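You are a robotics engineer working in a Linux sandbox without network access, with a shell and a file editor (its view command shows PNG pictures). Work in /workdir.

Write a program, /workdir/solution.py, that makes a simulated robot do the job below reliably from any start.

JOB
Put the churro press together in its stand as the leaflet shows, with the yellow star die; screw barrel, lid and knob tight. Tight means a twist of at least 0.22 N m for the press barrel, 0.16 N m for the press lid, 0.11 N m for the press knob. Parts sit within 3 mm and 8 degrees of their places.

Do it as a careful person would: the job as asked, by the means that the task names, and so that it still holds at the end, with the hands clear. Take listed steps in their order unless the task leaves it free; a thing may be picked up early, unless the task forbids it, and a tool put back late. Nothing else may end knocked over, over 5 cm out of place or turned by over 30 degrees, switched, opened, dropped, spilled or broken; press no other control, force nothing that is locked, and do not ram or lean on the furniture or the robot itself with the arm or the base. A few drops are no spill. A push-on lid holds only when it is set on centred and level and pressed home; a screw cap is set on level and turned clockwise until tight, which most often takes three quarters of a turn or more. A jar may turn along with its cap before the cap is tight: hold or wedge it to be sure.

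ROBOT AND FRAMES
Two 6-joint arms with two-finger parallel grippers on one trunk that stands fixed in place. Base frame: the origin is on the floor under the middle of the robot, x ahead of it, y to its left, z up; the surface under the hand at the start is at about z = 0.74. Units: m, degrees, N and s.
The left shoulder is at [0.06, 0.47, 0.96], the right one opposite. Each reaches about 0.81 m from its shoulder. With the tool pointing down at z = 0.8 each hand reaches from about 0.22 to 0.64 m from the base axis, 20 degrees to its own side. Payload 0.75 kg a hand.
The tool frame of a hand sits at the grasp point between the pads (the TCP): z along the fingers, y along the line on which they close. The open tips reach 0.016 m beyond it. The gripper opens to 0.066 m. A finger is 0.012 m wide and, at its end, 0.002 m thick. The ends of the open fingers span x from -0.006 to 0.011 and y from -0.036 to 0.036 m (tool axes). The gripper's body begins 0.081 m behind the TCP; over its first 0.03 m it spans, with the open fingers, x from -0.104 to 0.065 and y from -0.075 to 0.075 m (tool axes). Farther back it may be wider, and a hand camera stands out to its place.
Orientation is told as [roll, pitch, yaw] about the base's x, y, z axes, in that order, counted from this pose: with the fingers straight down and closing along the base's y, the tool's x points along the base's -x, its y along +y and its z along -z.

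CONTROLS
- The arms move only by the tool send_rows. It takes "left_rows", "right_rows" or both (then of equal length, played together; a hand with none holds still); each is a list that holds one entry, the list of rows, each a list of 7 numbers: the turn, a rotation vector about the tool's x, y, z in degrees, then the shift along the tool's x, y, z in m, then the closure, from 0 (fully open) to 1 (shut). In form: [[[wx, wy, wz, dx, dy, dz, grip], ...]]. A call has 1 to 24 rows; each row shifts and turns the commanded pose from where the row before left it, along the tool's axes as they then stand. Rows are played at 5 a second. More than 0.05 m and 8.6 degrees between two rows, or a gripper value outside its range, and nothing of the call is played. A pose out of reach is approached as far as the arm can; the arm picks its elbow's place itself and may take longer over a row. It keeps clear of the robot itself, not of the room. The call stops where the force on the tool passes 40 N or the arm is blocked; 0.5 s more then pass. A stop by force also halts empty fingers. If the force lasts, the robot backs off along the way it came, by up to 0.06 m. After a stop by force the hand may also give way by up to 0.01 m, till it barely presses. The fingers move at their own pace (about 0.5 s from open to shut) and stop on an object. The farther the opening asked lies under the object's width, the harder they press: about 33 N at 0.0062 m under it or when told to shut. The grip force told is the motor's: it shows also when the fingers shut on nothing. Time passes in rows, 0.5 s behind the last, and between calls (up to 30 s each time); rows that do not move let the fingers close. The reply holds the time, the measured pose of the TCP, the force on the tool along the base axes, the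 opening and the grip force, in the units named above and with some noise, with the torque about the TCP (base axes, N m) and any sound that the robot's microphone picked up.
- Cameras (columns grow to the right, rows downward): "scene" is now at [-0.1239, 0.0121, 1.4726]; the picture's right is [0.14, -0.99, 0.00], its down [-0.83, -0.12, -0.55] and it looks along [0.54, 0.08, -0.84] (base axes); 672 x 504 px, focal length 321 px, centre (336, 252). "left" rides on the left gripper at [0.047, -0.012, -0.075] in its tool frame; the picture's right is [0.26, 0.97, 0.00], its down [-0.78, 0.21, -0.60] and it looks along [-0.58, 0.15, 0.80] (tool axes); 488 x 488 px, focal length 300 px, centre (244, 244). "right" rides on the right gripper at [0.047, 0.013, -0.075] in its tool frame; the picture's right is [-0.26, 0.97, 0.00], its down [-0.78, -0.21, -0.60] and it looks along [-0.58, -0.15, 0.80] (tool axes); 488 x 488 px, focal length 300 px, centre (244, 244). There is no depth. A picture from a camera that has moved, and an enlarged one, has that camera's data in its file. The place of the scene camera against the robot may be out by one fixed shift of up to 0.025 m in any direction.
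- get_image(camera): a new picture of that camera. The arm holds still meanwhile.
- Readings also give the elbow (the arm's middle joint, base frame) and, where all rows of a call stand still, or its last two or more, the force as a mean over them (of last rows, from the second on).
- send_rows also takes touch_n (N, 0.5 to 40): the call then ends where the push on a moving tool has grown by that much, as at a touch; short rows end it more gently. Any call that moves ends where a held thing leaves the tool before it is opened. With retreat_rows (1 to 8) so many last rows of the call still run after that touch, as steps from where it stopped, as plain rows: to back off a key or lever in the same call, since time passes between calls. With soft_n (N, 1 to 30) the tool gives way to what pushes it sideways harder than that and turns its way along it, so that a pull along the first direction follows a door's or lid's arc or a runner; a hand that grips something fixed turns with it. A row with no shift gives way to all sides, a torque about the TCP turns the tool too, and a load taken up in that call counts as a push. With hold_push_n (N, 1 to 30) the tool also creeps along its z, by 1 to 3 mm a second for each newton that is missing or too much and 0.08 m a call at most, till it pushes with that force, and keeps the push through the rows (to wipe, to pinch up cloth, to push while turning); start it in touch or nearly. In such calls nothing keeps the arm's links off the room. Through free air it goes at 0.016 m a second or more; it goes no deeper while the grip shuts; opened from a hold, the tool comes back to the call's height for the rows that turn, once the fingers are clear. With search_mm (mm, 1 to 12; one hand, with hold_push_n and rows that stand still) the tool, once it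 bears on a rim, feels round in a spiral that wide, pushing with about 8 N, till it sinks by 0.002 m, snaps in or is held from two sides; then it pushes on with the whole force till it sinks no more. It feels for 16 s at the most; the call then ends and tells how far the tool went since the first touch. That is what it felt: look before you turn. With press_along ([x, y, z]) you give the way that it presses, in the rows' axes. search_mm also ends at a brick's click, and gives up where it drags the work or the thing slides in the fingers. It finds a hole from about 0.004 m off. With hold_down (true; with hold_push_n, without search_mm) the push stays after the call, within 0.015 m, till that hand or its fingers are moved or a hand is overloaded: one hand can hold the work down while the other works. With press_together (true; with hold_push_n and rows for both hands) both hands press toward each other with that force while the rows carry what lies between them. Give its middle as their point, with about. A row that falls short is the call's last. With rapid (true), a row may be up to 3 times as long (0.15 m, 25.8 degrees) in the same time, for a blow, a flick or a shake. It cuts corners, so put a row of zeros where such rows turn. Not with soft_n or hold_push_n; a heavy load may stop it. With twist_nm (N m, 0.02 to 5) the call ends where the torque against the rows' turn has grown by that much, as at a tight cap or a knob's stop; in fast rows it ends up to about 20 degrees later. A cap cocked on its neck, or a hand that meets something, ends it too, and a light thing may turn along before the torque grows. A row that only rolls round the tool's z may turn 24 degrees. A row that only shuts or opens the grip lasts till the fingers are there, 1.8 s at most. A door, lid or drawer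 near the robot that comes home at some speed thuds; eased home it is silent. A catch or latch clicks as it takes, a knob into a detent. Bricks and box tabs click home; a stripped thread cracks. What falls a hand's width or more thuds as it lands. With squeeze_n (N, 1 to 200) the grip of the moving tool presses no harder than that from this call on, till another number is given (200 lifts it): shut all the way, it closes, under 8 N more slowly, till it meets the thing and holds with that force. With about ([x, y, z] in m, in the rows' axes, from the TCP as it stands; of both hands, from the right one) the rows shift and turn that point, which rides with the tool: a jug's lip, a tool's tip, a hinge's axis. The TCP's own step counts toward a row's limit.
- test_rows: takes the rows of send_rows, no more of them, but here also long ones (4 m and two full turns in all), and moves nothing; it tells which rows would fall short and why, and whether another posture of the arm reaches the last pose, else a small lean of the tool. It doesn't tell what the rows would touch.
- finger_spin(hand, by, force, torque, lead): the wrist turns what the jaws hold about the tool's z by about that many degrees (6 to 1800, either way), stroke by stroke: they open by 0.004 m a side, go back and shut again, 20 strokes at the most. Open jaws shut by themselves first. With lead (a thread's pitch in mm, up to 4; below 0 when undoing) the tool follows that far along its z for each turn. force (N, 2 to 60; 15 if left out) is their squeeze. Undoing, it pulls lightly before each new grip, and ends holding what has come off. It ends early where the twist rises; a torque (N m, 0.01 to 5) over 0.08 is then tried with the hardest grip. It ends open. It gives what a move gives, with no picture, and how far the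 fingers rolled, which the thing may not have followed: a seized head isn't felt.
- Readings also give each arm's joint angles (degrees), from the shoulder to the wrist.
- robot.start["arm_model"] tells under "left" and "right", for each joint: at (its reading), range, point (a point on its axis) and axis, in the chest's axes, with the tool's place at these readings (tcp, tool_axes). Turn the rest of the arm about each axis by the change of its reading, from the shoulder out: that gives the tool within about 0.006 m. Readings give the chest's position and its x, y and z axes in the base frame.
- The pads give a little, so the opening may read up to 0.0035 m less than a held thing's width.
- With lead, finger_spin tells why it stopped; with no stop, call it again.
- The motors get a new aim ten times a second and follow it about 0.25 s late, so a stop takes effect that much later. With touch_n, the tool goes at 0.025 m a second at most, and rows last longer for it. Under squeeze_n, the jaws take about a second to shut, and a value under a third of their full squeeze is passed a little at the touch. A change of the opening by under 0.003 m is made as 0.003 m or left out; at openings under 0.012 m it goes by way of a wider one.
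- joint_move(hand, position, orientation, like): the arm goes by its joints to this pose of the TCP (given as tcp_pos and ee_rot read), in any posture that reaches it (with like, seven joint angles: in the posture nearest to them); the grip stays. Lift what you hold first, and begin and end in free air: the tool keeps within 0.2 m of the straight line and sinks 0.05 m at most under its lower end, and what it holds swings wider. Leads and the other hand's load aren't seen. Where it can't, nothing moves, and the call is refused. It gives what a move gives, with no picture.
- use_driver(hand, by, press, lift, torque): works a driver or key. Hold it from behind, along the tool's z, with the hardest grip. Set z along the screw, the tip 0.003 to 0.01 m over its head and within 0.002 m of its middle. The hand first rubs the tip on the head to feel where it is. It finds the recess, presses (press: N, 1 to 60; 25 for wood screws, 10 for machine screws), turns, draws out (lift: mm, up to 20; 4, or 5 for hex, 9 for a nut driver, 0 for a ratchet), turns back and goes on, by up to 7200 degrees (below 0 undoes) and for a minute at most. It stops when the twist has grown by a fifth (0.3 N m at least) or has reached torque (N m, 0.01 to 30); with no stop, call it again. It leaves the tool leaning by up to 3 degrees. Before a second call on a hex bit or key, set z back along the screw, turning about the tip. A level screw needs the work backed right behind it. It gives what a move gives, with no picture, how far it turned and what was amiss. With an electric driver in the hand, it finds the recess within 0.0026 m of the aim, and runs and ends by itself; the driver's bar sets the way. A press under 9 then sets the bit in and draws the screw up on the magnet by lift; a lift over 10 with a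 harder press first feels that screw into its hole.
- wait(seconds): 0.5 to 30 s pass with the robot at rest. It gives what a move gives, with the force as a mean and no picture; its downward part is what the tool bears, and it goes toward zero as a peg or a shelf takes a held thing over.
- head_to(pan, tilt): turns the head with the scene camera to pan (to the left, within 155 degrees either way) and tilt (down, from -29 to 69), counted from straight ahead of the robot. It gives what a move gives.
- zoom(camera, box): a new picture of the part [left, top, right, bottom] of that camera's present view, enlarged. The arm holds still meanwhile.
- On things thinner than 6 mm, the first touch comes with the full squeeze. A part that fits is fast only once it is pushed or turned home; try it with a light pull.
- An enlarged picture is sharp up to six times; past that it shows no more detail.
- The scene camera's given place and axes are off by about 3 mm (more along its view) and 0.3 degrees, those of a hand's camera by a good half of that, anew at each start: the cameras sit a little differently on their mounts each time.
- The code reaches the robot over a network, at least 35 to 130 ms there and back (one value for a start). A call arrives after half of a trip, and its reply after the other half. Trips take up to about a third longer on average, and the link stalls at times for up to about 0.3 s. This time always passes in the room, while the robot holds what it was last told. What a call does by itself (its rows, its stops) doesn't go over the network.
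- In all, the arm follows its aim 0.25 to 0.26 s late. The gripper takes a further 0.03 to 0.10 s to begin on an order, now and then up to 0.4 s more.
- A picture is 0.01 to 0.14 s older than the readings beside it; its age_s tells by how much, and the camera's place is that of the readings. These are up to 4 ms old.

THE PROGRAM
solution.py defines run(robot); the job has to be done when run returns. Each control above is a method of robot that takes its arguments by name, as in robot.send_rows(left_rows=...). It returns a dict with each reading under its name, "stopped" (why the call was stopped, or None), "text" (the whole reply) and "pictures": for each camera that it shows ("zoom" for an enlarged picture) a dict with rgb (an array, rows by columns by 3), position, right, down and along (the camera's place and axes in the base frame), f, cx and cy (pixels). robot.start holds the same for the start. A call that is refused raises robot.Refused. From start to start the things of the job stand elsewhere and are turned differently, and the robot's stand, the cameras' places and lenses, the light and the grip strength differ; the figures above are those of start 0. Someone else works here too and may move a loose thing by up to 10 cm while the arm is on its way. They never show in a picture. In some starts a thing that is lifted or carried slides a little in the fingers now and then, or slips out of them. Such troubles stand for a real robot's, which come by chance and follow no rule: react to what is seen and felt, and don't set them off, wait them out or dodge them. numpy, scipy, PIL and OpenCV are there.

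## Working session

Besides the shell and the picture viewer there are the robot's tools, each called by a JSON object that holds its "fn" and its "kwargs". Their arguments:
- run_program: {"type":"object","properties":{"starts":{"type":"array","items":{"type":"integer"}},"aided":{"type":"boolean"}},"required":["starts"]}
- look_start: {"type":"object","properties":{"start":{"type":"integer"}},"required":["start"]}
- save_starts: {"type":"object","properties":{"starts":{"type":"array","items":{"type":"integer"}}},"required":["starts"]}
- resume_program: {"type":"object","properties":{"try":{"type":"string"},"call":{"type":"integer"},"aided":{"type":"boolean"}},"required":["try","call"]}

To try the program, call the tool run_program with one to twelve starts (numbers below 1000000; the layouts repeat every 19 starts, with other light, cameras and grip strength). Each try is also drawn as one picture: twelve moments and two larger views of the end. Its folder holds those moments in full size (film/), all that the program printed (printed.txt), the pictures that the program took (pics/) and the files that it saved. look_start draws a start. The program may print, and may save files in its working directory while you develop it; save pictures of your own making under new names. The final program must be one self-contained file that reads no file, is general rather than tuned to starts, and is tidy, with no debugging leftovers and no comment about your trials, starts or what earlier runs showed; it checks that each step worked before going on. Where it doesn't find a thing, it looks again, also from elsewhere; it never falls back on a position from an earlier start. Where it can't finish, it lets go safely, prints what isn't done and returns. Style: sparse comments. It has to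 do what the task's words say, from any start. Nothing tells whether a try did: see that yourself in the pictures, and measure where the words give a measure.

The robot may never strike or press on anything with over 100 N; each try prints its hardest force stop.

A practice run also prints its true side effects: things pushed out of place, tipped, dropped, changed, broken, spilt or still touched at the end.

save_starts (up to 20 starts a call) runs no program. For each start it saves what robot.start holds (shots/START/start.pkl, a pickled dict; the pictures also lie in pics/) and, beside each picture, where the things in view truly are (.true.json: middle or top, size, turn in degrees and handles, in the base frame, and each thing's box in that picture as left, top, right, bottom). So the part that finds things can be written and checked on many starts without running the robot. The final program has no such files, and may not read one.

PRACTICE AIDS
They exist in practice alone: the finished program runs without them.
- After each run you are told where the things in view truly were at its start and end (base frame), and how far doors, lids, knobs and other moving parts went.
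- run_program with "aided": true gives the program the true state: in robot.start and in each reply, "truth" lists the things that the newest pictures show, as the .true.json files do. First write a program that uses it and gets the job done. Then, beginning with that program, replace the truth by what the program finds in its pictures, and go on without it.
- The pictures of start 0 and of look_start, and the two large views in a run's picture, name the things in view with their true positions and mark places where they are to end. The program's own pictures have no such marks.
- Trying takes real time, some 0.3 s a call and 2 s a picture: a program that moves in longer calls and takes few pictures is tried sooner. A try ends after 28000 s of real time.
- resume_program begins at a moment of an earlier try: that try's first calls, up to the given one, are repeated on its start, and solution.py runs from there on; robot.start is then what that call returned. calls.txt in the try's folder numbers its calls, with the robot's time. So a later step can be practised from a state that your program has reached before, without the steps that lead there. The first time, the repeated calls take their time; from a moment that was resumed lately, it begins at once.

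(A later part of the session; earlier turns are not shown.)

```bash
cd /workdir; cat src/f_arm.py src/i_plan.py
```

```text
# -------------------------------------------------------------------- arms

RUN_UP = 0.017
STIFFNESS = np.array([100, 265, 227, 78, 37, 10])


def friction(q):
    """How far each joint's aim may move either way before the joint follows."""
    return DEG * np.array([0.15, 0.45 + 1.1 * norm(frames(q)[4, :2, 3]), 0.35, 0.12, 0.15, 0.15])


def lead(q, slack):
    """How far the aims lie ahead of the joints, by sag and by where each stands in its friction band."""
    return slack * friction(q) - DEG * np.array([0, 2.6 * norm(frames(q)[4, :2, 3]) - 0.2, 0.35, 0, 0, 0])


def polyline(corners):
    steps = [np.linspace(a, b, 2 + int(abs(b - a)[:5].max() / (1.5 * DEG) + abs(b - a)[5] / (8 * DEG)))[1:]
             for a, b in zip(corners, corners[1:])]
    return np.vstack([corners[0], *steps])


class Arm:
    def __init__(self, robot, world, hand):
        self.robot, self.world, self.hand = robot, world, hand
        self.reply, self.aim, self.grip = robot.start, self.q, 0.0
        self.bias, self.lost = np.zeros(6), True
        self.home = joints(pose(DOWN, [0.24, 0.02 * SIDE[hand], 0.12]))
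        self.random, self.failures = np.random.default_rng(0), Counter()

    @property
    def q(self):
        return self.world.q[self.hand]

    @property
    def tool(self):
        return self.world.tool(self.hand)

    @property
    def opening(self):
        return self.world.opening[self.hand]

    @property
    def gripping(self):
        return self.grip == 1 and self.opening > 0.55 * MM

    @property
    def force(self):
        return self.reply[self.hand + '_wrist_force']

    @property
    def twist(self):
        return float(np.dot(self.reply[self.hand + '_moment'], self.tool[:3, 2]))

    def call(self, control, **arguments):
        self.reply = getattr(self.robot, control)(**arguments)
        self.world.read(self.reply)
        return self.reply

    def play(self, aims, **options):
        """Sends aims for the joints as rows."""
        T, rows = frames(np.vstack([self.aim, aims]))[:, -1], []
        for A, B in zip(T, T[1:]):
            d = offset(A, B).round(9)
            pieces = math.ceil(max(norm(d[:3]) / 0.045, norm(d[3:]) / (8.4 * DEG if d[:5].any() else 22 * DEG), 1))
            for k in range(pieces):
                d = offset(blend(A, B, k / pieces), blend(A, B, (k + 1) / pieces)).round(9)
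                rows.append(np.r_[np.degrees(d[3:]), d[:3], self.grip].tolist())
        self.aim = aims[-1]
        for first in range(0, len(rows), 24):
            reply = self.call('send_rows', **{self.hand + '_rows': [rows[first:first + 24]]}, **options)
            if reply['stopped'] or 'out of reach' in reply['text']:
                note('STOP', self.hand, reply['stopped'], extra_text(reply))
                self.aim, self.lost = self.q, True
                self.regain_aim()
                raise Trouble(f'the {self.hand} arm was stopped')

    def regain_aim(self):
        """After a stop the robot's own aim is unknown; a move to a given pose sets it again."""
        aim = self.q + lead(self.q, 0)
        T = SHOULDER[self.hand] @ frames(aim)[-1]
        angles = Rotation.from_matrix(T[:3, :3] @ DOWN).as_euler('xyz', degrees=True)
        try:
            self.call('joint_move', hand=self.hand, position=T[:3, 3].tolist(), orientation=angles.tolist(),
                      like=self.reply[self.hand + '_joint angles'])
        except self.robot.Refused as refusal:
            note('regain refused', refusal)
            return
        note('regained', np.degrees(self.q - aim))
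        self.aim, self.bias, self.lost = aim, np.zeros(6), False

    def rest(self, rows=1, **options):
        self.play([self.aim] * rows, **options)

    def slack(self):
        """Where each joint's aim stands in its friction band, from -1 to 1."""
        return np.clip((self.aim - self.q - self.bias - lead(self.q, 0)) / friction(self.q), -1, 1)

    def relax(self):
        """Takes back whatever push the arm has built up."""
        self.play(np.linspace(self.aim, self.q + self.bias + lead(self.q, self.slack() / 4), 4)[1:])

    def open(self, opening=OPENING):
        self.grip = float(np.clip(1 - opening / OPENING, 0, 1))
        self.rest(2)

    def close(self, force):
        self.grip = 1.0
        self.rest(4, squeeze_n=force)

    def follow(self, path, pace=1.0, **options):
        T = frames(path)[:, -1]
        turn = np.arccos(np.clip(((T[1:, :3, :3] * T[:-1, :3, :3]).sum((1, 2)) - 1) / 2, -1, 1))
        cost = np.max([norm(np.diff(T[:, :3, 3], axis=0)) / 0.034, turn / (7 * DEG),
                       abs(np.diff(path, axis=0)).max(1) / (8 * DEG)], 0)
        clock = np.r_[0, np.cumsum(cost + 1e-9)] / pace
        ticks = np.arange(1, math.ceil(clock[-1]) + 3)
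        speed = np.minimum(np.minimum(ticks, ticks[::-1]), 3)
        path = np.stack([np.interp(np.cumsum(speed) / speed.sum() * clock[-1], clock, j) for j in path.T], 1)
        aims, slack = [], self.slack()
        for before, q in zip(np.vstack([self.q, path]), path):
            slack = np.clip(slack + np.clip(8 * (q - before) / friction(q), -0.9, 0.9), -1, 1)
            self.bias = self.bias * np.exp(-abs(q - before)[:5].max() / 0.5)
            aims.append(q + lead(q, slack) + self.bias)
        self.play(aims + aims[-1:], **options)

    def clearance(self, q, skip=(), opening=None, load=None):
        """How near the arm, with what it holds or with load = (part, pose in hand), comes to anything."""
        world, other = self.world, OTHER[self.hand]
        balls, held = hand_balls(self.opening if opening is None else opening), world.held(self.hand)
        if load or held:
            held, inside = load or (held, world.local(held))
            skin = apply(inside, SHAPES[held].skin())
            balls = np.vstack([balls, np.c_[skin, np.zeros(len(skin))]]) if held not in skip else balls
        centres, radii = arm_balls(world.links(self.hand, q), balls)
        theirs, sizes = arm_balls(world.links(other), hand_balls(world.opening[other]))
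        few = (sizes > 0) | (np.arange(len(sizes)) % 7 == 0)
        apart = (cdist(centres.reshape(-1, 3), theirs[few]) - sizes[few]).min(1).reshape(centres.shape[:-1]) - radii
        return np.minimum(world.room(centres, radii, (*skip, held)), apart.min(-1))

    def route(self, goal, margin):
        """A path for the joints that keeps clear of everything, by the margin if it can."""
        world, ends = self.world, np.array([self.q, goal])
        room, spots = self.clearance(ends), world.tool(self.hand, ends)[:, None, :3, 3]

        def exits(q, slant):
            T, way = world.tool(self.hand, q), UP + slant * np.r_[self.random.normal(size=2), 0]
            lifted = [world.joints(self.hand, shifted(T, way * z)) for z in (0.04, 0.09, 0.15, 0.22)]
            return [q, *np.clip(lifted, LOWEST, HIGHEST), np.r_[q[0], self.home[1:5], q[5]]]

        def length(corners):
            return norm(np.diff(corners, axis=0) * [1, 1, 0.8, 0.4, 0.4, 0.2]).sum() + 0.3 * len(corners)

        for share, slant in (1, 0), (0.6, 0), *3 * [(0.6, 0.4)], (0.3, 0), *6 * [(0.3, 0.5)]:
            ways = [[self.q, a, b, goal] for a in exits(self.q, slant) for b in exits(goal, slant)]
            for way in ways * (1 if slant else 4):
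                middle = (way[1] + way[2]) / 2 + self.random.normal(0, [0.3, 0.3, 0.3, 0.4, 0.4, 0.8])
                ways.append([*way[:2], np.clip(middle, LOWEST, HIGHEST), *way[2:]])
            for path in map(polyline, sorted(ways, key=length)):
                gone = norm(world.tool(self.hand, path)[:, :3, 3] - spots)
                needed = np.minimum((room[:, None] + 0.15 * share * gone).min(0) - 0.003, share * margin)
                if (self.clearance(path) > needed).all():
                    note_route(share, slant)
                    return path
        raise Trouble(f'the {self.hand} arm finds no clear way')

    def travel(self, goal, margin=0.02):
        if self.lost:
            self.regain_aim()
        self.follow(self.route(goal, margin), 0.8 if self.world.held(self.hand) else 1.0)
        note('  travel', self.hand, np.degrees(self.q).round(), 'miss', np.degrees(self.q - goal))

    def park(self):
        if abs(self.q - self.home).max() > 0.1:
            self.travel(self.home, 0.03)

    def line(self, goal):
        return self.world.joints(self.hand, np.array([blend(self.tool, goal, t) for t in np.linspace(0, 1, 20)]))

    def glide(self, goal, speed=0.05, **options):
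        self.follow(self.line(goal), speed / 0.17, **options)

    def miss(self, goal, point):
        T = self.tool
        return np.r_[apply(goal, point) - apply(T, point), rotvec(goal[:3, :3] @ T[:3, :3].T)]

    def shift(self, shifts, **options):
        """Shifts the aim without turning it, which the arm follows most steadily."""
        T = frames(self.aim)[-1]
        self.play(joints(np.array([shifted(T, d) for d in shifts])), **options)

    def line_up(self, goal, point, way=-UP, within=0.6 * MM):
        """Puts a point of the tool on a line through its goal. Runs at it anew each time, so that friction acts alike."""
        self.glide(shifted(goal, -way * np.clip(0.3 * self.miss(goal, point)[:3] @ way, 0, 0.008)))
        F = self.world.links(self.hand)
        rates = np.linalg.inv(jacobian(F, F[-1, :3, 3]))[:3, :3]
        slack = np.r_[np.where(rates @ way < 0, -1, 1), self.slack()[3:]]
        aim = self.aim + (slack - self.slack()) * friction(self.q)
        lacking = np.maximum(2 * friction(self.q)[:3] + 0.4 * DEG - abs(rates @ way) * RUN_UP, 0)
        back, aside = -RUN_UP * way, -np.linalg.solve(rates, slack[:3] * lacking)
        run = [0.6 * back, back + aside / 2, back + aside, back + aside, *np.outer([1, 0.7, 0.45, 0.25, 0.1, 0], back)]
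        overrun = 0.5 * max(jacobian(F, F[-1, :3, 3])[:3] @ (aim - self.aim) @ way, 0)
        for attempt in range(8):
            miss = self.miss(goal, point)
            note('    line up', show(miss))
            ahead, askew = miss[:3] @ way, 0 < attempt < 4 and norm(miss[3:]) > 0.7 * DEG
            off = miss[:3] - ahead * way
            if attempt and not askew and norm(off) < within * (1 + attempt / 10):
                break
            mend = off * (0.6 if attempt > 1 and norm(off) < 1.5 * MM else 1)
            mend += way * (min(ahead + 0.002, 0) if attempt else ahead - overrun)
            turn, A = rot(miss[3:] * askew), frames(self.aim if attempt else aim)[-1]
            A = pose(turn @ A[:3, :3], apply(A, point) + mend) @ pose(p=-point)
            self.play(joints(np.array([shifted(A, d) for d in run])))
        self.bias = self.aim - self.q - lead(self.q, slack)

    def lower(self, goal, point, way=-UP, step=1.5 * MM, push=4 * MM):
        """Goes on to goal in small steps, and gives 0, unless it comes to bear on something: then the way that is left."""
        pushed, miss, free = 0.0, self.miss(goal, point)[:3], 0.0
        while (left := miss @ way) > step / 4:
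            load = -way @ self.force
            free = min(free, load) if pushed else load
            if pushed > push + step / 4 + (-0.5 * MM if load > free + 2.5 else 5 * MM):
                return left
            meant = min(step, left)
            self.shift([way * meant + (miss - left * way) * (0.35 if pushed < 2 * MM else 0.2)])
            miss = self.miss(goal, point)[:3]
            pushed = max(0.0, pushed + meant - 1.3 * max(left - miss @ way, 0))
            note('    lower', show(self.miss(goal, point)), 'pushed %.1f' % (pushed / MM), self.reply[self.hand + '_wrist_force'])
        return 0

    def tow(self, goal, point):
        """Pulls something along the table until a point of the tool is at its goal."""
        way, lag = unit(self.miss(goal, point)[:3] * [1, 1, 0]), np.zeros(3)
        self.shift([UP * 0.008])
        while (left := self.miss(goal, point)[:3] * [1, 1, 0]) @ way > 0.003:
            if norm(lag) > 0.055:
                raise Trouble('the stand does not slide')
            step = unit(left) * min(0.015, norm(left))
            self.shift(np.outer([0.25, 0.5, 0.75, 1], step))
            lag += step - left + self.miss(goal, point)[:3] * [1, 1, 0]
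            note('    tow', show(self.miss(goal, point)), lag / MM, self.reply[self.hand + '_wrist_force'], self.opening)
            if not self.gripping:
                raise Trouble('the fingers slid off the stand')

    def press(self, force):
        """Leans down harder by so many newtons."""
        F = frames(self.q)
        give = jacobian(F, F[-1, :3, 3])[2] * -force / STIFFNESS
        self.play(self.aim + np.outer([0.25, 0.5, 0.75, 1], give))

    def roll(self, angle, step=12 * DEG, sink=0.0, **options):
        """Turns the wrist clockwise, seen from behind, while the aim sinks."""
        T, rows = frames(self.aim)[-1], math.ceil(abs(angle) / step)
        share = np.arange(1, rows + 1) / rows
        self.play([joints(shifted(T @ pose(rz(angle * t)), -UP * sink * t)) for t in share], **options)


# ---------------------------------------------------------------- planning

PAD = UP * 0.012
GAPE = 0.018
HEXAGONS = ('stand', 'ring')
Grip = namedtuple('Grip', 'T tilt width force back')
Seat = namedtuple('Seat', 'onto over entry release rest short tilt')
Thread = namedtuple('Thread', 'pitch twist push')


def grips(name, height, width, tilts, force=60, aside=0, along=0, back=45, cant=0):
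    """Tool poses in a part's frame, with the fingertips down to height, leaning about the closing axis."""
    found = []
    for tilt in np.radians(sorted({*tilts, *(-t for t in tilts)})):
        pad = MM * np.array([along, 0, height + 6.5 * abs(np.sin(tilt)) + 4 * np.cos(tilt)])
        T = pose(rz(30 * DEG * (name in HEXAGONS)), pad) @ pose(rx(cant * DEG) @ ry(tilt) @ DOWN, [0, aside * MM, 0]) @ pose(p=-PAD)
        body = hand_balls(0)[hand_balls(0)[:, 3] > 0]
        if name == 'stand' or (SHAPES[name].distance(apply(T, body[:, :3])) > body[:, 3] + 0.004).all():
            found.append(Grip(T, abs(tilt) + 3 * abs(cant * DEG), width * MM, force, back * MM))
    return found


ASTRAY = (68, 90, 112, 135)
GRIPS = {
    'stand': [grip for aside in (33, -33) for grip in grips('stand', 41.5, 11, (0, 15, 30, 40, 50), aside=aside)],
    'ring': grips('ring', 13.3, 51, (0, 15, 30, 45), 25) + grips('ring', 8, 51, ASTRAY, 25),
    'die': grips('die', 13.5, 40.8, (0, 15, 30), 20) + grips('die', 7.7, 40.8, (45, *ASTRAY), 20),
    'seal': grips('seal', 1.2, 2.9, (0, 15, 30), 8, 18.9),
    'barrel': grips('barrel', 117.5, 47.1, (0,)) + grips('barrel', 92, 42.9, (20, 30), back=65)
    + grips('barrel', 60, 42.9, (45, 60, 75, 90, 105, 120, 135), back=75),
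    'piston': grips('piston', 136, 10.6, (0, 15, 30, 45, 60), back=80) + grips('piston', 95, 10.6, (45, 60, 75, 90)),
    'lid': grips('lid', 1.8, 55.8, (0, 15, 30, 40)) + grips('lid', 2.5, 55.8, ASTRAY),
    'bar': [grip for along in (20, -20, 45, -45) for height, tilts, cant in
            ((2.5, (0, 15, 30, 40), 0), (7, (0,), 15), (7, (0,), -15))
            for grip in grips('bar', height, 21.8, tilts, 30, along=along, cant=cant)],
    'knob': grips('knob', 12.5, 29.7, (0, 15, 30, 45)) + grips('knob', 13.5, 29.7, ASTRAY),
}

# The tilt at which a part is laid on its side, half way through turning it over.
SIDEWAYS = {'ring': 90, 'die': 82, 'lid': 90, 'knob': 88, 'barrel': 90, 'piston': 94}

# Heights of each part's foot above the table, by how much it may stop short, and how far the hand may lean.
SEATS = {name: Seat(onto, *np.multiply(heights, MM), tilt * DEG) for name, onto, *heights, tilt in [
    ('ring', 'stand', 50.6, 50.6, 39.8, 39.8, 2.5, 20),
    ('die', 'ring', 63.6, 53.9, 50.4, 33.6, 2.5, 20),
    ('seal', 'ring', 63.6, 63.6, 62.4, 51.9, 2.5, 20),
    ('barrel', 'ring', 63.6, 63.6, 63.5, 56, 5, 1),
    ('piston', 'barrel', 186, 186, 61, 52, 10, 80),
    ('lid', 'piston', 248, 213, 185.5, 178, 5, 1),
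    ('bar', 'piston', 248, 248, 222.3, 222.3, 2.5, 50),
    ('knob', 'piston', 248, 248, 244, 238, 5, 1)]}

# The twist is what makes it tight, with a margin. The push on the knob keeps the piston from turning along.
THREADS = {'barrel': Thread(2.5 * MM, 0.35, 0), 'lid': Thread(2.5 * MM, 0.28, 0), 'knob': Thread(MM, 0.15, 14)}


def turns(name):
    step = 60 if name in HEXAGONS else SYMMETRY.get(name, 15)
    return np.array([pose(rz(a)) for a in np.radians(np.arange(0, 360, step))])


def backed(T, distance):
    return T @ pose(p=[0, 0, -distance])


def strain(q):
    """How awkward postures are."""
    reach, fold = np.maximum(75 * DEG - q[..., 2], 0) / (25 * DEG), np.maximum(35 * DEG - q[..., 4], 0) / (20 * DEG)
    cost = reach ** 2 + 0.3 * reach ** 6 + fold ** 2 + 0.2 * q[..., 3] ** 2 + 0.03 * q[..., 5] ** 2
    return np.where(leeway(q) > 0.02, cost, np.inf)


def easiest(arm, options, skip, width, extra=0.0):
    """The cost and the index of the best of several sequences of tool poses."""
    q = arm.world.joints(arm.hand, options)
    cost = strain(q).max(1) + extra + np.where(np.ptp(q, axis=1).max(1) < 1.5, 0, np.inf)
    ok = np.isfinite(cost)
    if ok.any():
        room = arm.clearance(q[ok], skip, min(width + GAPE, OPENING)).min(1)
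        cost[ok] += np.where(room > -MM, (np.maximum(0.008 - room, 0) / 0.004) ** 2 - 10 * room + 0.5, np.inf)
    return cost.min(), cost.argmin()


def take(arm, name, grip, T):
    """The cost of gripping a part that is at T, and the tool's pose in the part's frame."""
    G = turns(name) @ grip.T
    cost, best = easiest(arm, np.stack([backed(T @ G, 0.007), backed(T @ G, grip.back)], 1), [name], grip.width)
    return cost + 0.5 * grip.tilt ** 2, G[best]


def lookout(hand, name, T):
    """Where the tool waits above a seat: far enough aside that a part over the pin does not hide it."""
    aside = T[..., :3, :3] @ [-0.015, 0.035 * SIDE[hand], 0] * [1, 1, 0] * (SEATS[name].onto == 'piston')
    T = T.copy()
    T[..., :3, 3] += aside + UP * (SEATS[name].over + 0.022)
    return T


def fit_in(arm, name, inside, width):
    """The cost of bringing a part that sits in the hand like this to its seat, and its turn in the stand."""
    seat, stand = SEATS[name], arm.world.pose('stand')
    options = turns('any' if name == 'bar' else name)
    T = stand @ options @ inv(inside)
    extra = 2.0 * (abs(options[:, 1, 0]) > 0.01) if name == 'bar' else 0.0
    if name in THREADS:
        extra = 0.5 * abs(arm.world.joints(arm.hand, pose(p=UP * seat.entry) @ T)[:, 5] + 2.5)
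    poses = [lookout(arm.hand, name, T), *(pose(p=UP * z) @ T for z in (seat.over + 0.02, seat.release + 0.008))]
    cost, best = easiest(arm, np.stack(poses, 1), [name, 'piston'], width, extra)
    return cost, options[best]


def plan(arms, ground, name):
    """Which arm takes a part, with which grip, and on which spot it is set down to be gripped anew, if at all."""
    world, ways = arms[0].world, [(arm, grip) for arm in arms for grip in GRIPS[name]]
    first = np.array([take(arm, name, grip, world.pose(name))[0] + arm.failures[id(grip)] ** 3 for arm, grip in ways])
    last = np.array([fit_in(arm, name, inv(grip.T), grip.width)[0] + 3 * (grip.tilt / SEATS[name].tilt) ** 2
                     if grip.tilt < SEATS[name].tilt else np.inf for arm, grip in ways])
    spots, there, onward = [None], np.zeros((0, len(ways))), last[None]
    for tilt, detour in (0, 5), (SIDEWAYS.get(name, 0), 50):
        if (first + onward).min() > first.min() + last.min() + detour:
            more = free_spots(world, ground, name, tilt * DEG)
            there = np.vstack([there, *([take(arm, name, grip, spot)[0] for arm, grip in ways] for spot in more)])
            spots += more
            for _ in range(3):
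                onward = np.vstack([last, there + 4 + (there + onward.min(0)).min(1, keepdims=True)])
    spot, best = np.unravel_index((first + onward).argmin(), onward.shape)
    note('PLAN', name, ways[best][0].hand, 'tilt %.0f cost %.1f (direct %.1f, first %.1f last %.1f)' % (ways[best][1].tilt / DEG, (first + onward).min(), (first + last).min(), first.min(), last.min()), spot and where(spots[spot]))
    if not np.isfinite(first[best] + onward[spot, best]):
        raise Trouble(f'no arm can bring the {name}')
    return *ways[best], spots[spot]


def stretch(P):
    """How far points are from the left and from the right shoulder."""
    return np.array([norm(P[..., :2] - SHOULDER[hand][:2, 3]) for hand in SIDE])


def free_spots(world, ground, name, tilt):
    """Poses in which a part can rest at this tilt on the table or a tray, where both arms reach best."""
    others, rest = [other for other in world.loose() if other not in (name, *TRAYS)], resting(name, tilt)
    on_tray = distances(world, set(TRAYS) & set(world.holder), 0.002) < 0
    room = np.minimum(ground.room - 0.006, distances(world, others, 0.01) - 0.015)
    cost = np.where((room > min(SHAPES[name].radius, 0.025)) & (ground.inset > 0.05), stretch(GRID).max(0), np.inf)
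    yaws, spots = np.radians(range(0, 360, 45) if tilt else range(0, SYMMETRY.get(name, 1), 30)), []
    while np.isfinite(cost.min()) and len(spots) < 20 + 8 * len(yaws):
        cell = np.unravel_index(cost.argmin(), cost.shape)
        cost[norm(GRID - GRID[cell]) < 0.035] = np.inf
        options = [pose(rz(yaw), GRID[cell] + UP * 0.006 * on_tray[cell]) @ rest for yaw in yaws]
        spots += [T for T in options if room[cells(apply(T, SHAPES[name].skin()))].min() > -CELL]
    return spots


def work_spot(world, ground):
    """The move that slides the stand, clear of the rest, to where a hand can work on top of the press."""
    S = world.pose('stand')
    others = distances(world, [name for name in world.loose() if name != 'stand'], 0.008)
    plate = (abs(np.stack(np.mgrid[-32:33, -32:33], -1) * CELL @ S[:2, :2]) < 0.07).all(-1).astype(np.uint8)
    room = cv2.erode(others.astype(np.float32), plate)
    spots = GRID[(ground.inset > 0.06) & (room > 0.004) & (norm(GRID - S[:3, 3]) < 0.35)]
    way = S[:3, 3] + np.linspace(0, 1, 30)[:, None, None] * (spots - S[:3, 3])
    room = room[cells(way)]
    spots = np.vstack([S[:3, 3], spots[(room >= np.minimum(room[:, :1], 0.004) - MM).all(1)]])
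    moves = spots - S[:3, 3]
    return moves[(np.maximum(stretch(spots).min(0), 0.43) + 0.05 * norm(moves) + 0.015 * moves.any(1)).argmin()]


def towing(arms, move):
    """The arm, the grip and the tool's pose on the stand that suit a move best, and how much of the move they make."""
    S, ways = arms[0].world.pose('stand'), []
    for arm, grip, length in product(arms, GRIPS['stand'], (1, 0.12, 0.07)):
        G, leg = turns('stand') @ grip.T, unit(move) * min(length, norm(move))
        askew = 1 - unit((S @ G @ [*PAD, 1] - S[:, 3])[:, :2]) @ unit(move[:2])
        # In an outstretched arm the joints' friction reads as a large force.
        reach = np.maximum(85 * DEG - arm.world.joints(arm.hand, S @ G)[:, 2], 0) / (10 * DEG)
        poses = np.stack([S @ G, backed(S @ G, grip.back), shifted(S, leg) @ G], 1)
        cost, best = easiest(arm, poses, ['stand'], grip.width, 3 * askew + reach ** 2 + grip.tilt ** 2)
        ways.append((cost + 4 * norm(move - leg) ** 0.5 + arm.failures[id(grip)] ** 3, arm, grip, G[best], leg))
    cost, *way = min(ways, key=lambda way: way[0])
    note('TOW', way[0].hand, 'tilt %.0f cost %.1f' % (way[1].tilt / DEG, cost), move / MM, '%.0f' % (norm(way[3]) / MM), np.degrees(way[0].world.joints(way[0].hand, S @ way[2])).round())
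    if not np.isfinite(cost):
        raise Trouble('no arm can move the stand')
    return way
```

```bash
cd /workdir; cat src/c_shapes.py src/d_vision.py src/dd_find.py
```

```text
# ------------------------------------------------------------------ shapes

def polygon(sides, flats):
    a = (np.arange(sides) + 0.5) * 2 * np.pi / sides
    return np.stack([np.cos(a), np.sin(a)], 1) * flats / 2 / np.cos(np.pi / sides)


def rectangle(x, y):
    return np.array([[x, y], [-x, y], [-x, -y], [x, -y]]) / 2


def faces(section):
    out = unit((np.roll(section, -1, 0) - section)[:, ::-1] * [1, -1])
    return out, (out * section).sum(1)


def outside(section, P):
    """How far points lie outside a section (a radius or a convex polygon)."""
    if np.ndim(section) == 0:
        return np.hypot(P[:, 0], P[:, 1]) - section
    out, reach = faces(section)
    return (P[:, :2] @ out.T - reach).max(1)


def crossing(section, o, d, grow):
    """Where rays o + t d enter and leave an endless prism."""
    if np.ndim(section) == 0:
        a = np.maximum((d * d).sum(1), 1e-12)
        b = (o * d).sum(1) / a
        root = np.sqrt(np.maximum(b * b - ((o * o).sum(1) - (section + grow) ** 2) / a, 0))
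        return -b - root, -b + root
    out, reach = faces(section)
    rate = d @ out.T + 1e-12
    t = (reach + grow - o @ out.T) / rate
    return np.where(rate < 0, t, -9).max(1), np.where(rate > 0, t, 9).min(1)


class Shape:
    """A stack of hollow prisms along z, with the edges that show in pictures. Given in mm."""

    def __init__(self):
        self.solids = []
        self.edges = np.zeros((0, 13))

    def solid(self, section, z0, z1, hole=None):
        self.solids.append((section * MM, z0 * MM, z1 * MM, None if hole is None else hole * MM))
        self.height = max(solid[2] for solid in self.solids)
        self.radius = max(np.max(norm(np.atleast_1d(solid[0]))) for solid in self.solids)
        self.middle, self.size = UP * self.height / 2, np.hypot(self.radius, self.height / 2)
        return self

    def edge(self, P, along, radius=0, first=0, second=0):
        """Points of an edge, rounded by radius between the normals of its two faces."""
        columns = [P * MM, along + 0 * P, first + 0 * P, second + 0 * P, np.full((len(P), 1), radius * MM)]
        self.edges = np.vstack([self.edges, np.hstack(columns)])
        return self

    def rim(self, section, z, n, radius=0):
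        if np.ndim(section) == 0:
            a = np.linspace(0, 2 * np.pi, n, endpoint=False)
            out = np.stack([np.cos(a), np.sin(a), 0 * a], 1)
            return self.edge(out * (section - radius) + UP * (z - radius), np.cross(UP, out), radius, out, UP)
        corners = np.c_[section, np.full(len(section), z)]
        t = np.linspace(0.07, 0.93, n)[:, None]
        for A, B in zip(corners, np.roll(corners, -1, 0)):
            out = unit(np.cross(B - A, UP))
            self.edge(A + t * (B - A) - radius * (out + UP), unit(B - A), radius, out, UP)
        return self

    def wall(self, section, z0, z1, n):
        Z = np.linspace(z0, z1, n + 2)[1:-1, None] * UP
        if np.ndim(section) == 0:
            return self.edge(Z, UP, section).edge(Z, -UP, section)
        for corner in section:
            self.edge(Z + [*corner, 0], UP)
        return self

    def distance(self, P):
        least = np.full(len(P), 9.0)
        for section, z0, z1, hole in self.solids:
            side = outside(section, P) if hole is None else np.maximum(outside(section, P), -outside(hole, P))
            end = np.maximum(z0 - P[:, 2], P[:, 2] - z1)
            least = np.minimum(least, np.where((side > 0) & (end > 0), np.hypot(side, end), np.maximum(side, end)))
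        return least

    def hides(self, P, eye, grow=-0.15 * MM):
        d = eye - P
        hidden = np.zeros(len(P), bool)
        for section, z0, z1, hole in self.solids:
            a, b = crossing(section, P[:, :2], d[:, :2], grow)
            t = (np.array([[z0 - grow], [z1 + grow]]) - P[:, 2]) / (d[:, 2] + 1e-12)
            a, b = np.maximum(np.maximum(a, t.min(0)), 0), np.minimum(np.minimum(b, t.max(0)), 1)
            hit = b > a
            if hole is not None:
                c, e = crossing(hole, P[:, :2], d[:, :2], -grow)
                hit &= (c > a) | (e < b)
            hidden |= hit
        return hidden

    def outline(self, eye):
        """The edge points that show from eye, and their directions."""
        P, along, first, second, radius = np.split(self.edges, [3, 6, 9, 12], 1)
        view = eye - P
        view = view - along * (view * along).sum(1)[:, None]
        n = unit(np.cross(along, view))
        n *= np.where((n * (first + second)).sum(1) < 0, -1, 1)[:, None]
        s = np.minimum(radius / np.maximum(norm(view), 1e-9)[:, None], 1)
        n = n * np.sqrt(1 - s * s) + unit(view) * s
        P = P + radius * n
        ok = (radius[:, 0] == 0) | (((n * first).sum(1) >= 0) & ((n * second).sum(1) >= 0))
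        ok &= ~self.hides(P, eye)
        return P[ok], along[ok]

    def skin(self):
        """Points all over the outside."""
        rings = []
        for section, z0, z1, _ in self.solids:
            if np.ndim(section) == 0:
                round_it = unit(polygon(16, 1)) * section
            else:
                round_it = np.vstack([section + t * (np.roll(section, 1, 0) - section) for t in np.arange(6) / 6])
            for z in np.linspace(z0, z1, 2 + int((z1 - z0) / 0.025)):
                rings.append(np.c_[round_it, np.full(len(round_it), z)])
        return np.vstack(rings)


def model_parts():
    nut, socket, plank = polygon(6, 51), polygon(6, 52.15), rectangle(119.7, 21.8)
    return {
        'stand': Shape().solid(rectangle(137.2, 137.2), 0, 26.6).solid(40, 27, 39.75, 15.7)
        .solid(40, 38.75, 50.6, socket).rim(rectangle(140, 140), 28, 20, 4).rim(40, 50.6, 64).rim(40, 28, 64)
        .wall(40, 28, 50.6, 8).rim(socket, 50.6, 12).rim(socket, 39.75, 12).rim(15.7, 39.75, 40).rim(15.7, 28, 40),
        'ring': Shape().solid(nut, 0, 2.9, 13.9).solid(nut, 0, 23.8, 21.06).rim(nut, 23.8, 12).rim(nut, 0, 12)
        .wall(nut, 0, 23.8, 8).rim(21.06, 23.8, 64).rim(13.9, 2.9, 40).rim(13.9, 0, 40).rim(21.06, 2.9, 40),
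        'die': Shape().solid(20.4, 9.7, 17.8).solid(11, 0, 17.8).rim(20.4, 17.8, 64).rim(20.4, 9.7, 64)
        .wall(20.4, 9.7, 17.8, 3).rim(11, 0, 32).wall(11, 0, 9.7, 4),
        'seal': Shape().solid(20.35, 0, 3.7, 17.43).rim(20.35, 3.7, 64).rim(20.35, 0, 64).rim(17.43, 3.7, 64)
        .rim(17.43, 0, 64),
        'barrel': Shape().solid(20.5, 0, 12).solid(21.47, 10, 105).solid(21.47, 10, 129.7, 19)
        .solid(23.55, 116, 128, 19).rim(19, 129.7, 64).rim(22.6, 129.7, 64).wall(23.55, 116, 128, 5)
        .wall(21.47, 12, 116, 30).rim(20.5, 0, 64).rim(17.6, 0, 64).rim(21.5, 115.5, 64),
        'piston': Shape().solid(16.9, 0, 16.3).solid(5.3, 0, 170.5).solid(2.92, 0, 194.7).rim(16.9, 16.3, 64)
        .rim(16.9, 0, 64).wall(16.9, 0, 16.3, 8).wall(5.3, 16.3, 170.5, 60).rim(5.3, 170.5, 24)
        .wall(2.92, 170.5, 194.7, 22).rim(2.92, 195.6, 32, 0.9).rim(5.3, 16.3, 24),
        'lid': Shape().solid(27.9, 0, 13.5, 6.42).solid(11.9, 12.5, 21.5, 6.42).rim(27.9, 13.5, 64).rim(27.9, 0, 64)
        .wall(27.9, 0, 13.5, 4).rim(11.9, 21.5, 40).rim(11.9, 13.5, 40).rim(6.42, 21.5, 32),
        'bar': Shape().solid(plank, 0, 15.5, 3.55).rim(plank, 15.5, 20).rim(plank, 0, 20).wall(plank, 0, 15.5, 4)
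        .rim(3.55, 15.5, 24),
        'knob': Shape().solid(14.1, 14.1, 23.4).solid(14.85, 14.1, 22).solid(9.4, 0, 16).rim(14.85, 24.2, 64, 2.2)
        .rim(14.85, 14.1, 64).wall(14.85, 14.1, 22, 4).rim(9.4, 0, 40).wall(9.4, 0, 14.1, 5),
    }


def model_others(die):
    tray = Shape().solid(rectangle(256, 196), 0, 4).solid(rectangle(257, 197), 0, 11, rectangle(250, 190))
    tray.rim(rectangle(259, 199), 12, 30, 2.5).rim(rectangle(249, 189), 11, 14).rim(rectangle(257, 197), 0, 20)
    holders = {name: Shape().solid(r, 0, z, hole).rim(r, z, 48).rim(hole, z, 48).rim(r, 0, 48).rim(hole, 0, 48)
               for name, r, hole, z in (('piston holder', 22.8, 18.8, 12), ('die holder', 15.2, 12.2, 12))}
    return {'tray': tray, 'second tray': tray, 'green die': die, 'white die': die, **holders}


SHAPES = model_parts()
SHAPES.update(model_others(SHAPES['die']))
SYMMETRY = {'stand': 180, 'ring': 60, 'bar': 180, 'tray': 180, 'second tray': 180}
TALL = ('barrel', 'piston')
TRAYS = ('tray', 'second tray')
HEAVY = ('stand', *TRAYS)
ROUGH = ('piston holder', 'die holder', *TRAYS)


# ---------------------------------------------------------------- pictures

FRAME = {'scene': np.array([672, 504]), 'left': np.array([488, 488]), 'right': np.array([488, 488])}
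FINGER_FACES = np.unique(ConvexHull(FINGER).equations.round(6), axis=0)
Fit = namedtuple('Fit', 'T info score share blur')

# Ranges of hue, saturation and brightness, the last against the bright parts of the picture.
COLOURS = {'red': ((-15, 20), (0.35, 1), (0.08, 9)), 'yellow': ((36, 60), (0.62, 1), (0.25, 9)),
           'green': ((90, 150), (0.34, 1), (0.1, 9)), 'blue': ((195, 250), (0.2, 1), (0.05, 9)),
           'white': ((-60, 300), (0, 0.36), (0.6, 9)), 'dark': ((-60, 300), (0, 0.45), (0, 0.52)),
           'steel': ((-60, 60), (0, 0.48), (0, 9)), 'wood': ((26, 46), (0.4, 0.74), (0.3, 9)),
           'pale green': ((55, 140), (0.1, 0.38), (0.35, 9))}


def fingers_hide(P, eye, opening):
    """Which points the fingers hide from eye, all in the tool's frame."""
    hidden = np.zeros(len(P), bool)
    for side in (1, -1):
        A, B = (X * [1, side, 1] - [0, opening / 2, 0] for X in (P, eye))
        rate = (B - A) @ FINGER_FACES[:, :3].T + 1e-12
        t = (1.5 * MM - FINGER_FACES[:, 3] - A @ FINGER_FACES[:, :3].T) / rate
        hidden |= np.where(rate < 0, t, 0).max(1).clip(0) < np.where(rate > 0, t, 1).min(1).clip(None, 1)
    return hidden


def balls_hide(P, eye, centres, radii):
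    rays, C = unit(P - eye), centres - eye
    along = np.clip(rays @ C.T, 0, norm(P - eye)[:, None])
    return (C * C).sum(1) + along * (along - 2 * rays @ C.T) < radii ** 2


def direction_bins(normals):
    return np.round(heading(normals.T) / np.pi * 12).astype(int) % 12


class Picture:
    """A picture with its edges. Poses and points are in the camera's frame."""

    def __init__(self, data):
        self.rgb = np.asarray(data['rgb'], np.uint8)
        self.f, self.centre = data['f'], np.array([data['cx'], data['cy']]) - 0.5
        self.size, self.masks = np.array(self.rgb.shape[1::-1]), {}
        r, g, b = cv2.split(cv2.GaussianBlur(np.sqrt(self.rgb.astype(np.float32) / 255 + 0.02), (0, 0), 0.9))
        tones = cv2.merge([(r + g + b) / 3, r - g, 0.4 * (r + g) - 0.8 * b])
        self.gx, self.gy = cv2.Sobel(tones, -1, 1, 0) / 8, cv2.Sobel(tones, -1, 0, 1) / 8

    def pixels(self, P):
        return self.centre + self.f * P[..., :2] / np.maximum(P[..., 2:], 1e-3)

    def inside(self, uv, border=3):
        return ((uv > border) & (uv < self.size - 1 - border)).all(-1)

    def index(self, P):
        uv = np.clip(self.pixels(P) + 0.5, 0, self.size - 1).astype(int)
        return uv[..., 1], uv[..., 0]

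    @cached_property
    def hsv(self):
        h, s, v = cv2.split(cv2.cvtColor(cv2.blur(self.rgb, (3, 3)).astype(np.float32) / 255, cv2.COLOR_RGB2HSV))
        return cv2.merge([((h + 60) % 360 - 60) * (s > 0.14), s, v / max(np.percentile(v[::4, ::4], 85), 0.55)])

    def coloured(self, colour, P):
        if colour not in self.masks:
            self.masks[colour] = cv2.inRange(self.hsv, *zip(*COLOURS[colour])) > 0
        return self.masks[colour][self.index(P)]

    @cached_property
    def edge_maps(self):
        """Blurred edge strength in twelve directions."""
        xx, xy, yy = ((a * b).sum(-1) for a, b in ((self.gx, self.gx), (self.gx, self.gy), (self.gy, self.gy)))
        maps = []
        for k in range(12):
            c, s = math.cos(k * math.pi / 12), math.sin(k * math.pi / 12)
            across = np.maximum(xx * c * c + 2 * xy * c * s + yy * s * s, 0)
            e = np.maximum(np.sqrt(across) - 1.5 * np.sqrt(np.maximum(xx + yy - across, 0)) - 0.002, 0)
            maps.append(cv2.GaussianBlur(cv2.dilate(e / (e + 0.012), np.ones((5, 5))), (0, 0), 2.5))
        return np.array(maps)

    def outline(self, shape, T, hidden):
        """Visible edge points, their pixels and normals, and their share of the whole outline."""
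        P, along = shape.outline(inv(T)[:3, 3])
        Q = apply(T, P)
        uv = self.pixels(Q)
        normals = unit(self.pixels(Q + 1e-4 * along @ T[:3, :3].T) - uv)[:, ::-1] * [1, -1]
        ok = self.inside(uv) & ~hidden(Q)
        return P[ok], uv[ok], normals[ok], ok.sum() / max(len(ok), 1)

    def slide(self, shape, T, hidden, reach):
        """Moves a pose across the picture, by reach pixels at most, to where its outline fits best."""
        P, uv, normals, _ = self.outline(shape, T, hidden)
        if len(P) < 12:
            return T
        maps = np.pad(self.edge_maps, ((0, 0), (reach, reach), (reach, reach)))
        bins = direction_bins(normals)
        votes = sum(maps[k, v:v + 2 * reach + 1, u:u + 2 * reach + 1] for (u, v), k in zip(uv.round().astype(int), bins))
        v, u = np.unravel_index(votes.argmax(), votes.shape)
        return shifted(T, np.array([u - reach, v - reach, 0]) * apply(T, P)[:, 2].mean() / self.f)

    def nearest_edges(self, uv, normals, reach):
        """How far along its normal each point finds an edge, and how surely."""
        s = np.arange(-reach - 0.5, reach + 0.6, 0.5)
        line = (uv[:, None] + normals[:, None] * s[None, :, None]).astype(np.float32)
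        gx, gy = (cv2.remap(g, line, None, cv2.INTER_CUBIC) for g in (self.gx, self.gy))
        nx, ny = normals[:, None, :1], normals[:, None, 1:]
        E = np.maximum(norm(gx * nx + gy * ny) - norm(gx * ny - gy * nx), 0)
        mid = E[:, 1:-1]
        peaks = ((mid >= E[:, :-2]) & (mid > E[:, 2:])) * mid / (mid + 0.03) * np.exp(-(s[1:-1] / reach) ** 2)
        j = peaks.argmax(1) + 1
        a, b, c = (E[np.arange(len(j)), j + k] for k in (-1, 0, 1))
        away = s[j] + 0.25 * np.clip((a - c) / np.minimum(a - 2 * b + c, -1e-9), -1, 1)
        return away, (peaks.max(1) > 0) * b * b / (b * b + 0.007 ** 2)

    def fit(self, shape, T, hidden, doubt, reaches=(12, 8, 6, 4, 3, 2, 2)):
        """Pulls a pose, of covariance doubt, onto the edges near its outline."""
        first, stiffness = T, np.linalg.inv(doubt)
        for reach in reaches:
            P, uv, normals, share = self.outline(shape, T, hidden)
            if len(P) < 16:
                return Fit(T, np.zeros((6, 6)), 0.0, 0.0, MM)
            away, sure = self.nearest_edges(uv, normals, reach)
            Q = apply(T, P)
            g = np.c_[normals, -(normals * Q[:, :2]).sum(1) / Q[:, 2]] * (self.f / Q[:, 2:]) @ T[:3, :3]
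            J = np.c_[g, np.cross(P, g)]
            noise = np.hypot(0.35, 0.08 * MM * self.f / Q[:, 2].mean())
            pull, d = stiffness @ offset(T, first), np.zeros(6)
            for _ in range(4):
                w = sure / (1 + ((away - J @ d) / (0.3 * reach + 0.1)) ** 2) ** 2 * min(1, 30 / len(P)) / noise ** 2
                info = (J.T * w) @ J
                d = np.linalg.solve(info + stiffness, (J.T * w) @ away + pull)
            T = nudged(T, d)
        score = (sure * (abs(away - J @ d) < 2.5 * noise + 0.2)).mean()
        return Fit(T, info, score, share, noise * Q[:, 2].mean() / self.f / shape.size)


# ----------------------------------------------------------------- finding

Look = namedtuple('Look', 'colour points tilts score')
CELL = 0.0035
GRID = np.stack(np.meshgrid(np.arange(0.16, 0.95, CELL), np.arange(-0.75, 0.9, CELL), [TABLE], indexing='ij'), -1)[:, :, 0]


def circle(radius, z):
    return MM * np.c_[unit(polygon(8, 1))[[0, 4, 2, 6, 1, 5, 3, 7]] * radius, np.ones(8) * z]


# Each thing's colour, points that show it, the tilts at which it may rest, and the least score of a true fit.
LOOKS = {
    'stand': Look('dark', circle(64, 24), (0,), 0.6),
    'tray': Look('pale green', circle((115, 85), 6), (0,), 0.5),
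    'second tray': Look('pale green', circle((115, 85), 6), (0,), 0.5),
    'piston': Look('white', circle(12, 14), (0, 94, 85), 0.55),
    'barrel': Look('steel', circle(8, np.linspace(45, 105, 8)), (0, 90, 180, 78, 102), 0.55),
    'ring': Look('red', circle(23, 18), (0, 180, 90, 20), 0.6),
    'lid': Look('red', circle(19, 9), (0, 20, 180, 155, 90), 0.55),
    'die': Look('yellow', circle(15, 16), (0, 42, 20, 180), 0.6),
    'seal': Look('blue', circle(18.9, 2), (0, 20), 0.55),
    'bar': Look('wood', circle((55, 4), 12), (0, 90), 0.6),
    'green die': Look('green', circle(15, 16), (0,), 0.65),
    'white die': Look('white', circle(15, 16), (0,), 0.7),
    'knob': Look('dark', circle(10, 21), (0, 70, 95, 180), 0.55),
    'piston holder': Look('wood', circle(20, 8), (0,), 0.65),
    'die holder': Look('wood', circle(13.5, 10), (0,), 0.75),
}


def cells(P):
    return tuple(np.clip(np.round((P - GRID[0, 0])[..., :2] / CELL).astype(int), 0, np.subtract(GRID.shape[:2], 1)).T)


def disc(radius):
    return cv2.getStructuringElement(cv2.MORPH_ELLIPSE, (2 * round(radius / CELL) + 1,) * 2)


def blobs(mask):
    """The convex outlines of a map's patches, largest first, as rows and columns."""
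    outlines = cv2.findContours(mask.astype(np.uint8), cv2.RETR_EXTERNAL, cv2.CHAIN_APPROX_SIMPLE)[0]
    outlines = sorted(outlines, key=cv2.contourArea, reverse=True)
    return [cv2.approxPolyDP(cv2.convexHull(outline, clockwise=True), 1, True)[:, 0, ::-1] for outline in outlines]


def covered(world, camera, skip, height=0.0):
    """A map of what the robot and the known things hide from a camera."""
    coarse = GRID[1::3, 1::3] + UP * height
    mask = world.screen(camera, skip)(apply(inv(world.pose(camera)), coarse.reshape(-1, 3)))
    return cv2.resize(mask.reshape(coarse.shape[:2]).astype(np.float32), GRID.shape[1::-1]) > 0.5


def distances(world, names, height):
    """A map of how far it is, up to 20 cm, to the nearest of some things."""
    least = np.full(GRID.shape[:2], 0.2)
    for name in names:
        T, shape = world.pose(name), SHAPES[name]
        near = norm(GRID - apply(T, shape.middle)) < shape.size + 0.2
        least[near] = np.minimum(least[near], shape.distance(apply(inv(T), GRID[near] + UP * height)))
    return least


class Ground:
    """Maps of the table from a picture of the scene: how far inside it and how far from anything a point is."""

    def __init__(self, picture, world):
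        P = apply(inv(world.pose('scene')), GRID)
        seen, hsv = picture.inside(picture.pixels(P)), picture.hsv[picture.index(P)]
        sample = hsv[seen & picture.coloured('wood', P) & (abs(GRID[..., 1]) < 0.45)]
        if len(sample) < 1000:
            raise Trouble('the table is not in view')
        wood = seen & (abs(hsv - np.median(sample, 0)) < [3.5, 0.08, 0.4]).all(-1)
        top = (wood | (distances(world, set(TRAYS) & set(world.holder), 0.002) < 0.004)).astype(np.uint8)
        whole = cv2.morphologyEx(cv2.morphologyEx(top, cv2.MORPH_OPEN, disc(0.01)), cv2.MORPH_CLOSE, disc(0.02))
        table = cv2.fillConvexPoly(0 * top, blobs(whole)[0][:, ::-1].copy(), 1)
        self.inset = ndimage.distance_transform_edt(table) * CELL
        known = covered(world, 'scene', TRAYS)
        smooth = picture.edge_maps.max(0)[picture.index(P)] < 0.45
        self.room = ndimage.distance_transform_edt(table & top & smooth & ~known) * CELL
        bulky = cv2.morphologyEx(table & ~top & ~known, cv2.MORPH_OPEN, disc(0.04))
        self.open = (ndimage.maximum_filter1d(table, int(0.12 / CELL), 0) > 0) & (GRID[..., 0] < 0.75)
        self.bulks = []
        for corners in blobs(bulky) if set(HEAVY) <= set(world.holder) else []:
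            section = GRID[tuple(corners.T)]
            middle = section.mean(0)
            self.bulks.append((Shape().solid((section - middle)[:, :2] / MM, 0, 260), pose(p=middle)))
            self.open &= outside(section[:, :2], GRID.reshape(-1, 3)).reshape(seen.shape) > 0.01


def resting(name, tilt):
    """The pose of a thing that lies at this tilt with its middle over the origin."""
    T = pose(rx(tilt)) @ pose(rz(30 * DEG * (name == 'ring')), -SHAPES[name].middle)
    return shifted(T, -UP * apply(T, SHAPES[name].skin())[:, 2].min())


def likely_poses(picture, C, name, tilt, spots, blind):
    """Poses in the room at which a thing's colour and edges show best to a camera at C."""
    shape, look, M, found, tilted = SHAPES[name], LOOKS[name], inv(C), [], resting(name, tilt)
    size = norm(apply(tilted, shape.skin())[:, :2]).max()
    for yaw in np.arange(0, DEG * (360 if tilt else SYMMETRY.get(name, 1)), min(1.5 * CELL / size, 20 * DEG)):
        rest = pose(rz(yaw), UP * 0.007 * (name not in HEAVY)) @ tilted
        left, misses = spots, -4 * blind
        for point in apply(rest, look.points):
            misses = misses + ~picture.coloured(look.colour, apply(M, left + point))
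            left, misses = left[misses < 3], misses[misses < 3]
        cells = left[:, :2] // (0.03 + 2 * size) @ [1, 100]
        for cell in np.unique(cells):
            here = left[cells == cell]
            P, _, normals, _ = picture.outline(shape, M @ shifted(rest, here.mean(0)), lambda Q: Q[:, 2] < 0.02)
            if len(P) > 20:
                few = np.linspace(0, len(P) - 1, 40).astype(int)
                rows, columns = picture.index((here @ M[:3, :3].T)[:, None] + apply(M @ rest, P[few]))
                votes = picture.edge_maps[direction_bins(normals[few]), rows, columns].mean(1)
                found.append((votes.max(), shifted(rest, here[votes.argmax()])))
    best = []
    for _, T in sorted(found, key=lambda entry: -entry[0]):
        if len(best) < 8 and all(norm(apply(T, look.points) - apply(B, look.points)).max() > 0.012 for B in best):
            best.append(T)
    return best


def shows_colour(picture, name, T, hidden):
    P = apply(T, LOOKS[name].points)
    P = P[picture.inside(picture.pixels(P)) & ~hidden(P)]
    return picture.coloured(LOOKS[name].colour, P).sum() >= len(P) / 2


def search(picture, world, camera, name, area):
    """The best fit of a thing anywhere in an area of the table, or None."""
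    C, hidden, shape = world.pose(camera), world.screen(camera, [name]), world.laden(name)
    area = area & picture.inside(picture.pixels(apply(inv(C), GRID))) & ~covered(world, camera, HEAVY, 0.035)
    others, stand = {other for other in world.loose() if (other in TRAYS) == (name in TRAYS)}, {'stand'}
    area &= np.minimum(distances(world, others - stand, 0.012), distances(world, others & stand, 0.04)) > 0.01
    spots = GRID[area] + np.outer(distances(world, others & stand, 0.012)[area] < 0, UP * 0.021)
    blind = covered(world, camera, HEAVY)[area] * (name not in HEAVY)
    doubt = ([4, 4, 1 if name in TRAYS else 15], [0.3, 0.3, 3]) if name in HEAVY else (5, 3)
    fits = [(LOOKS[name].score, None)]

    def attempt(T):
        fit = picture.fit(shape, inv(C) @ T, hidden, covariance(*doubt, T[:3, :3]), (7, 5, 4, 3, 2, 2))
        worth = fit.score * fit.share ** 0.25 - (lean(T) > 0.2) * (0.02 if shape.size > 0.05 else 0.12)
        note_candidate(name, lean(T), C, fit, worth)
        if worth > fits[-1][0] and shows_colour(picture, name, fit.T, hidden):
            fits.append((worth, fit))

    for tilt in np.radians(LOOKS[name].tilts):
        for T in likely_poses(picture, C, name, tilt, spots, blind) if fits[-1][0] < 0.76 else []:
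            attempt(T)
    if name == 'barrel' and len(fits) > 1:
        T = C @ fits[-1][1].T
        for end_for_end in (pose(), pose(rx(np.pi), 2 * shape.middle)):
            for step in circle(3, 0):
                attempt(shifted(T @ end_for_end, step))
    return fits[-1][1]
```

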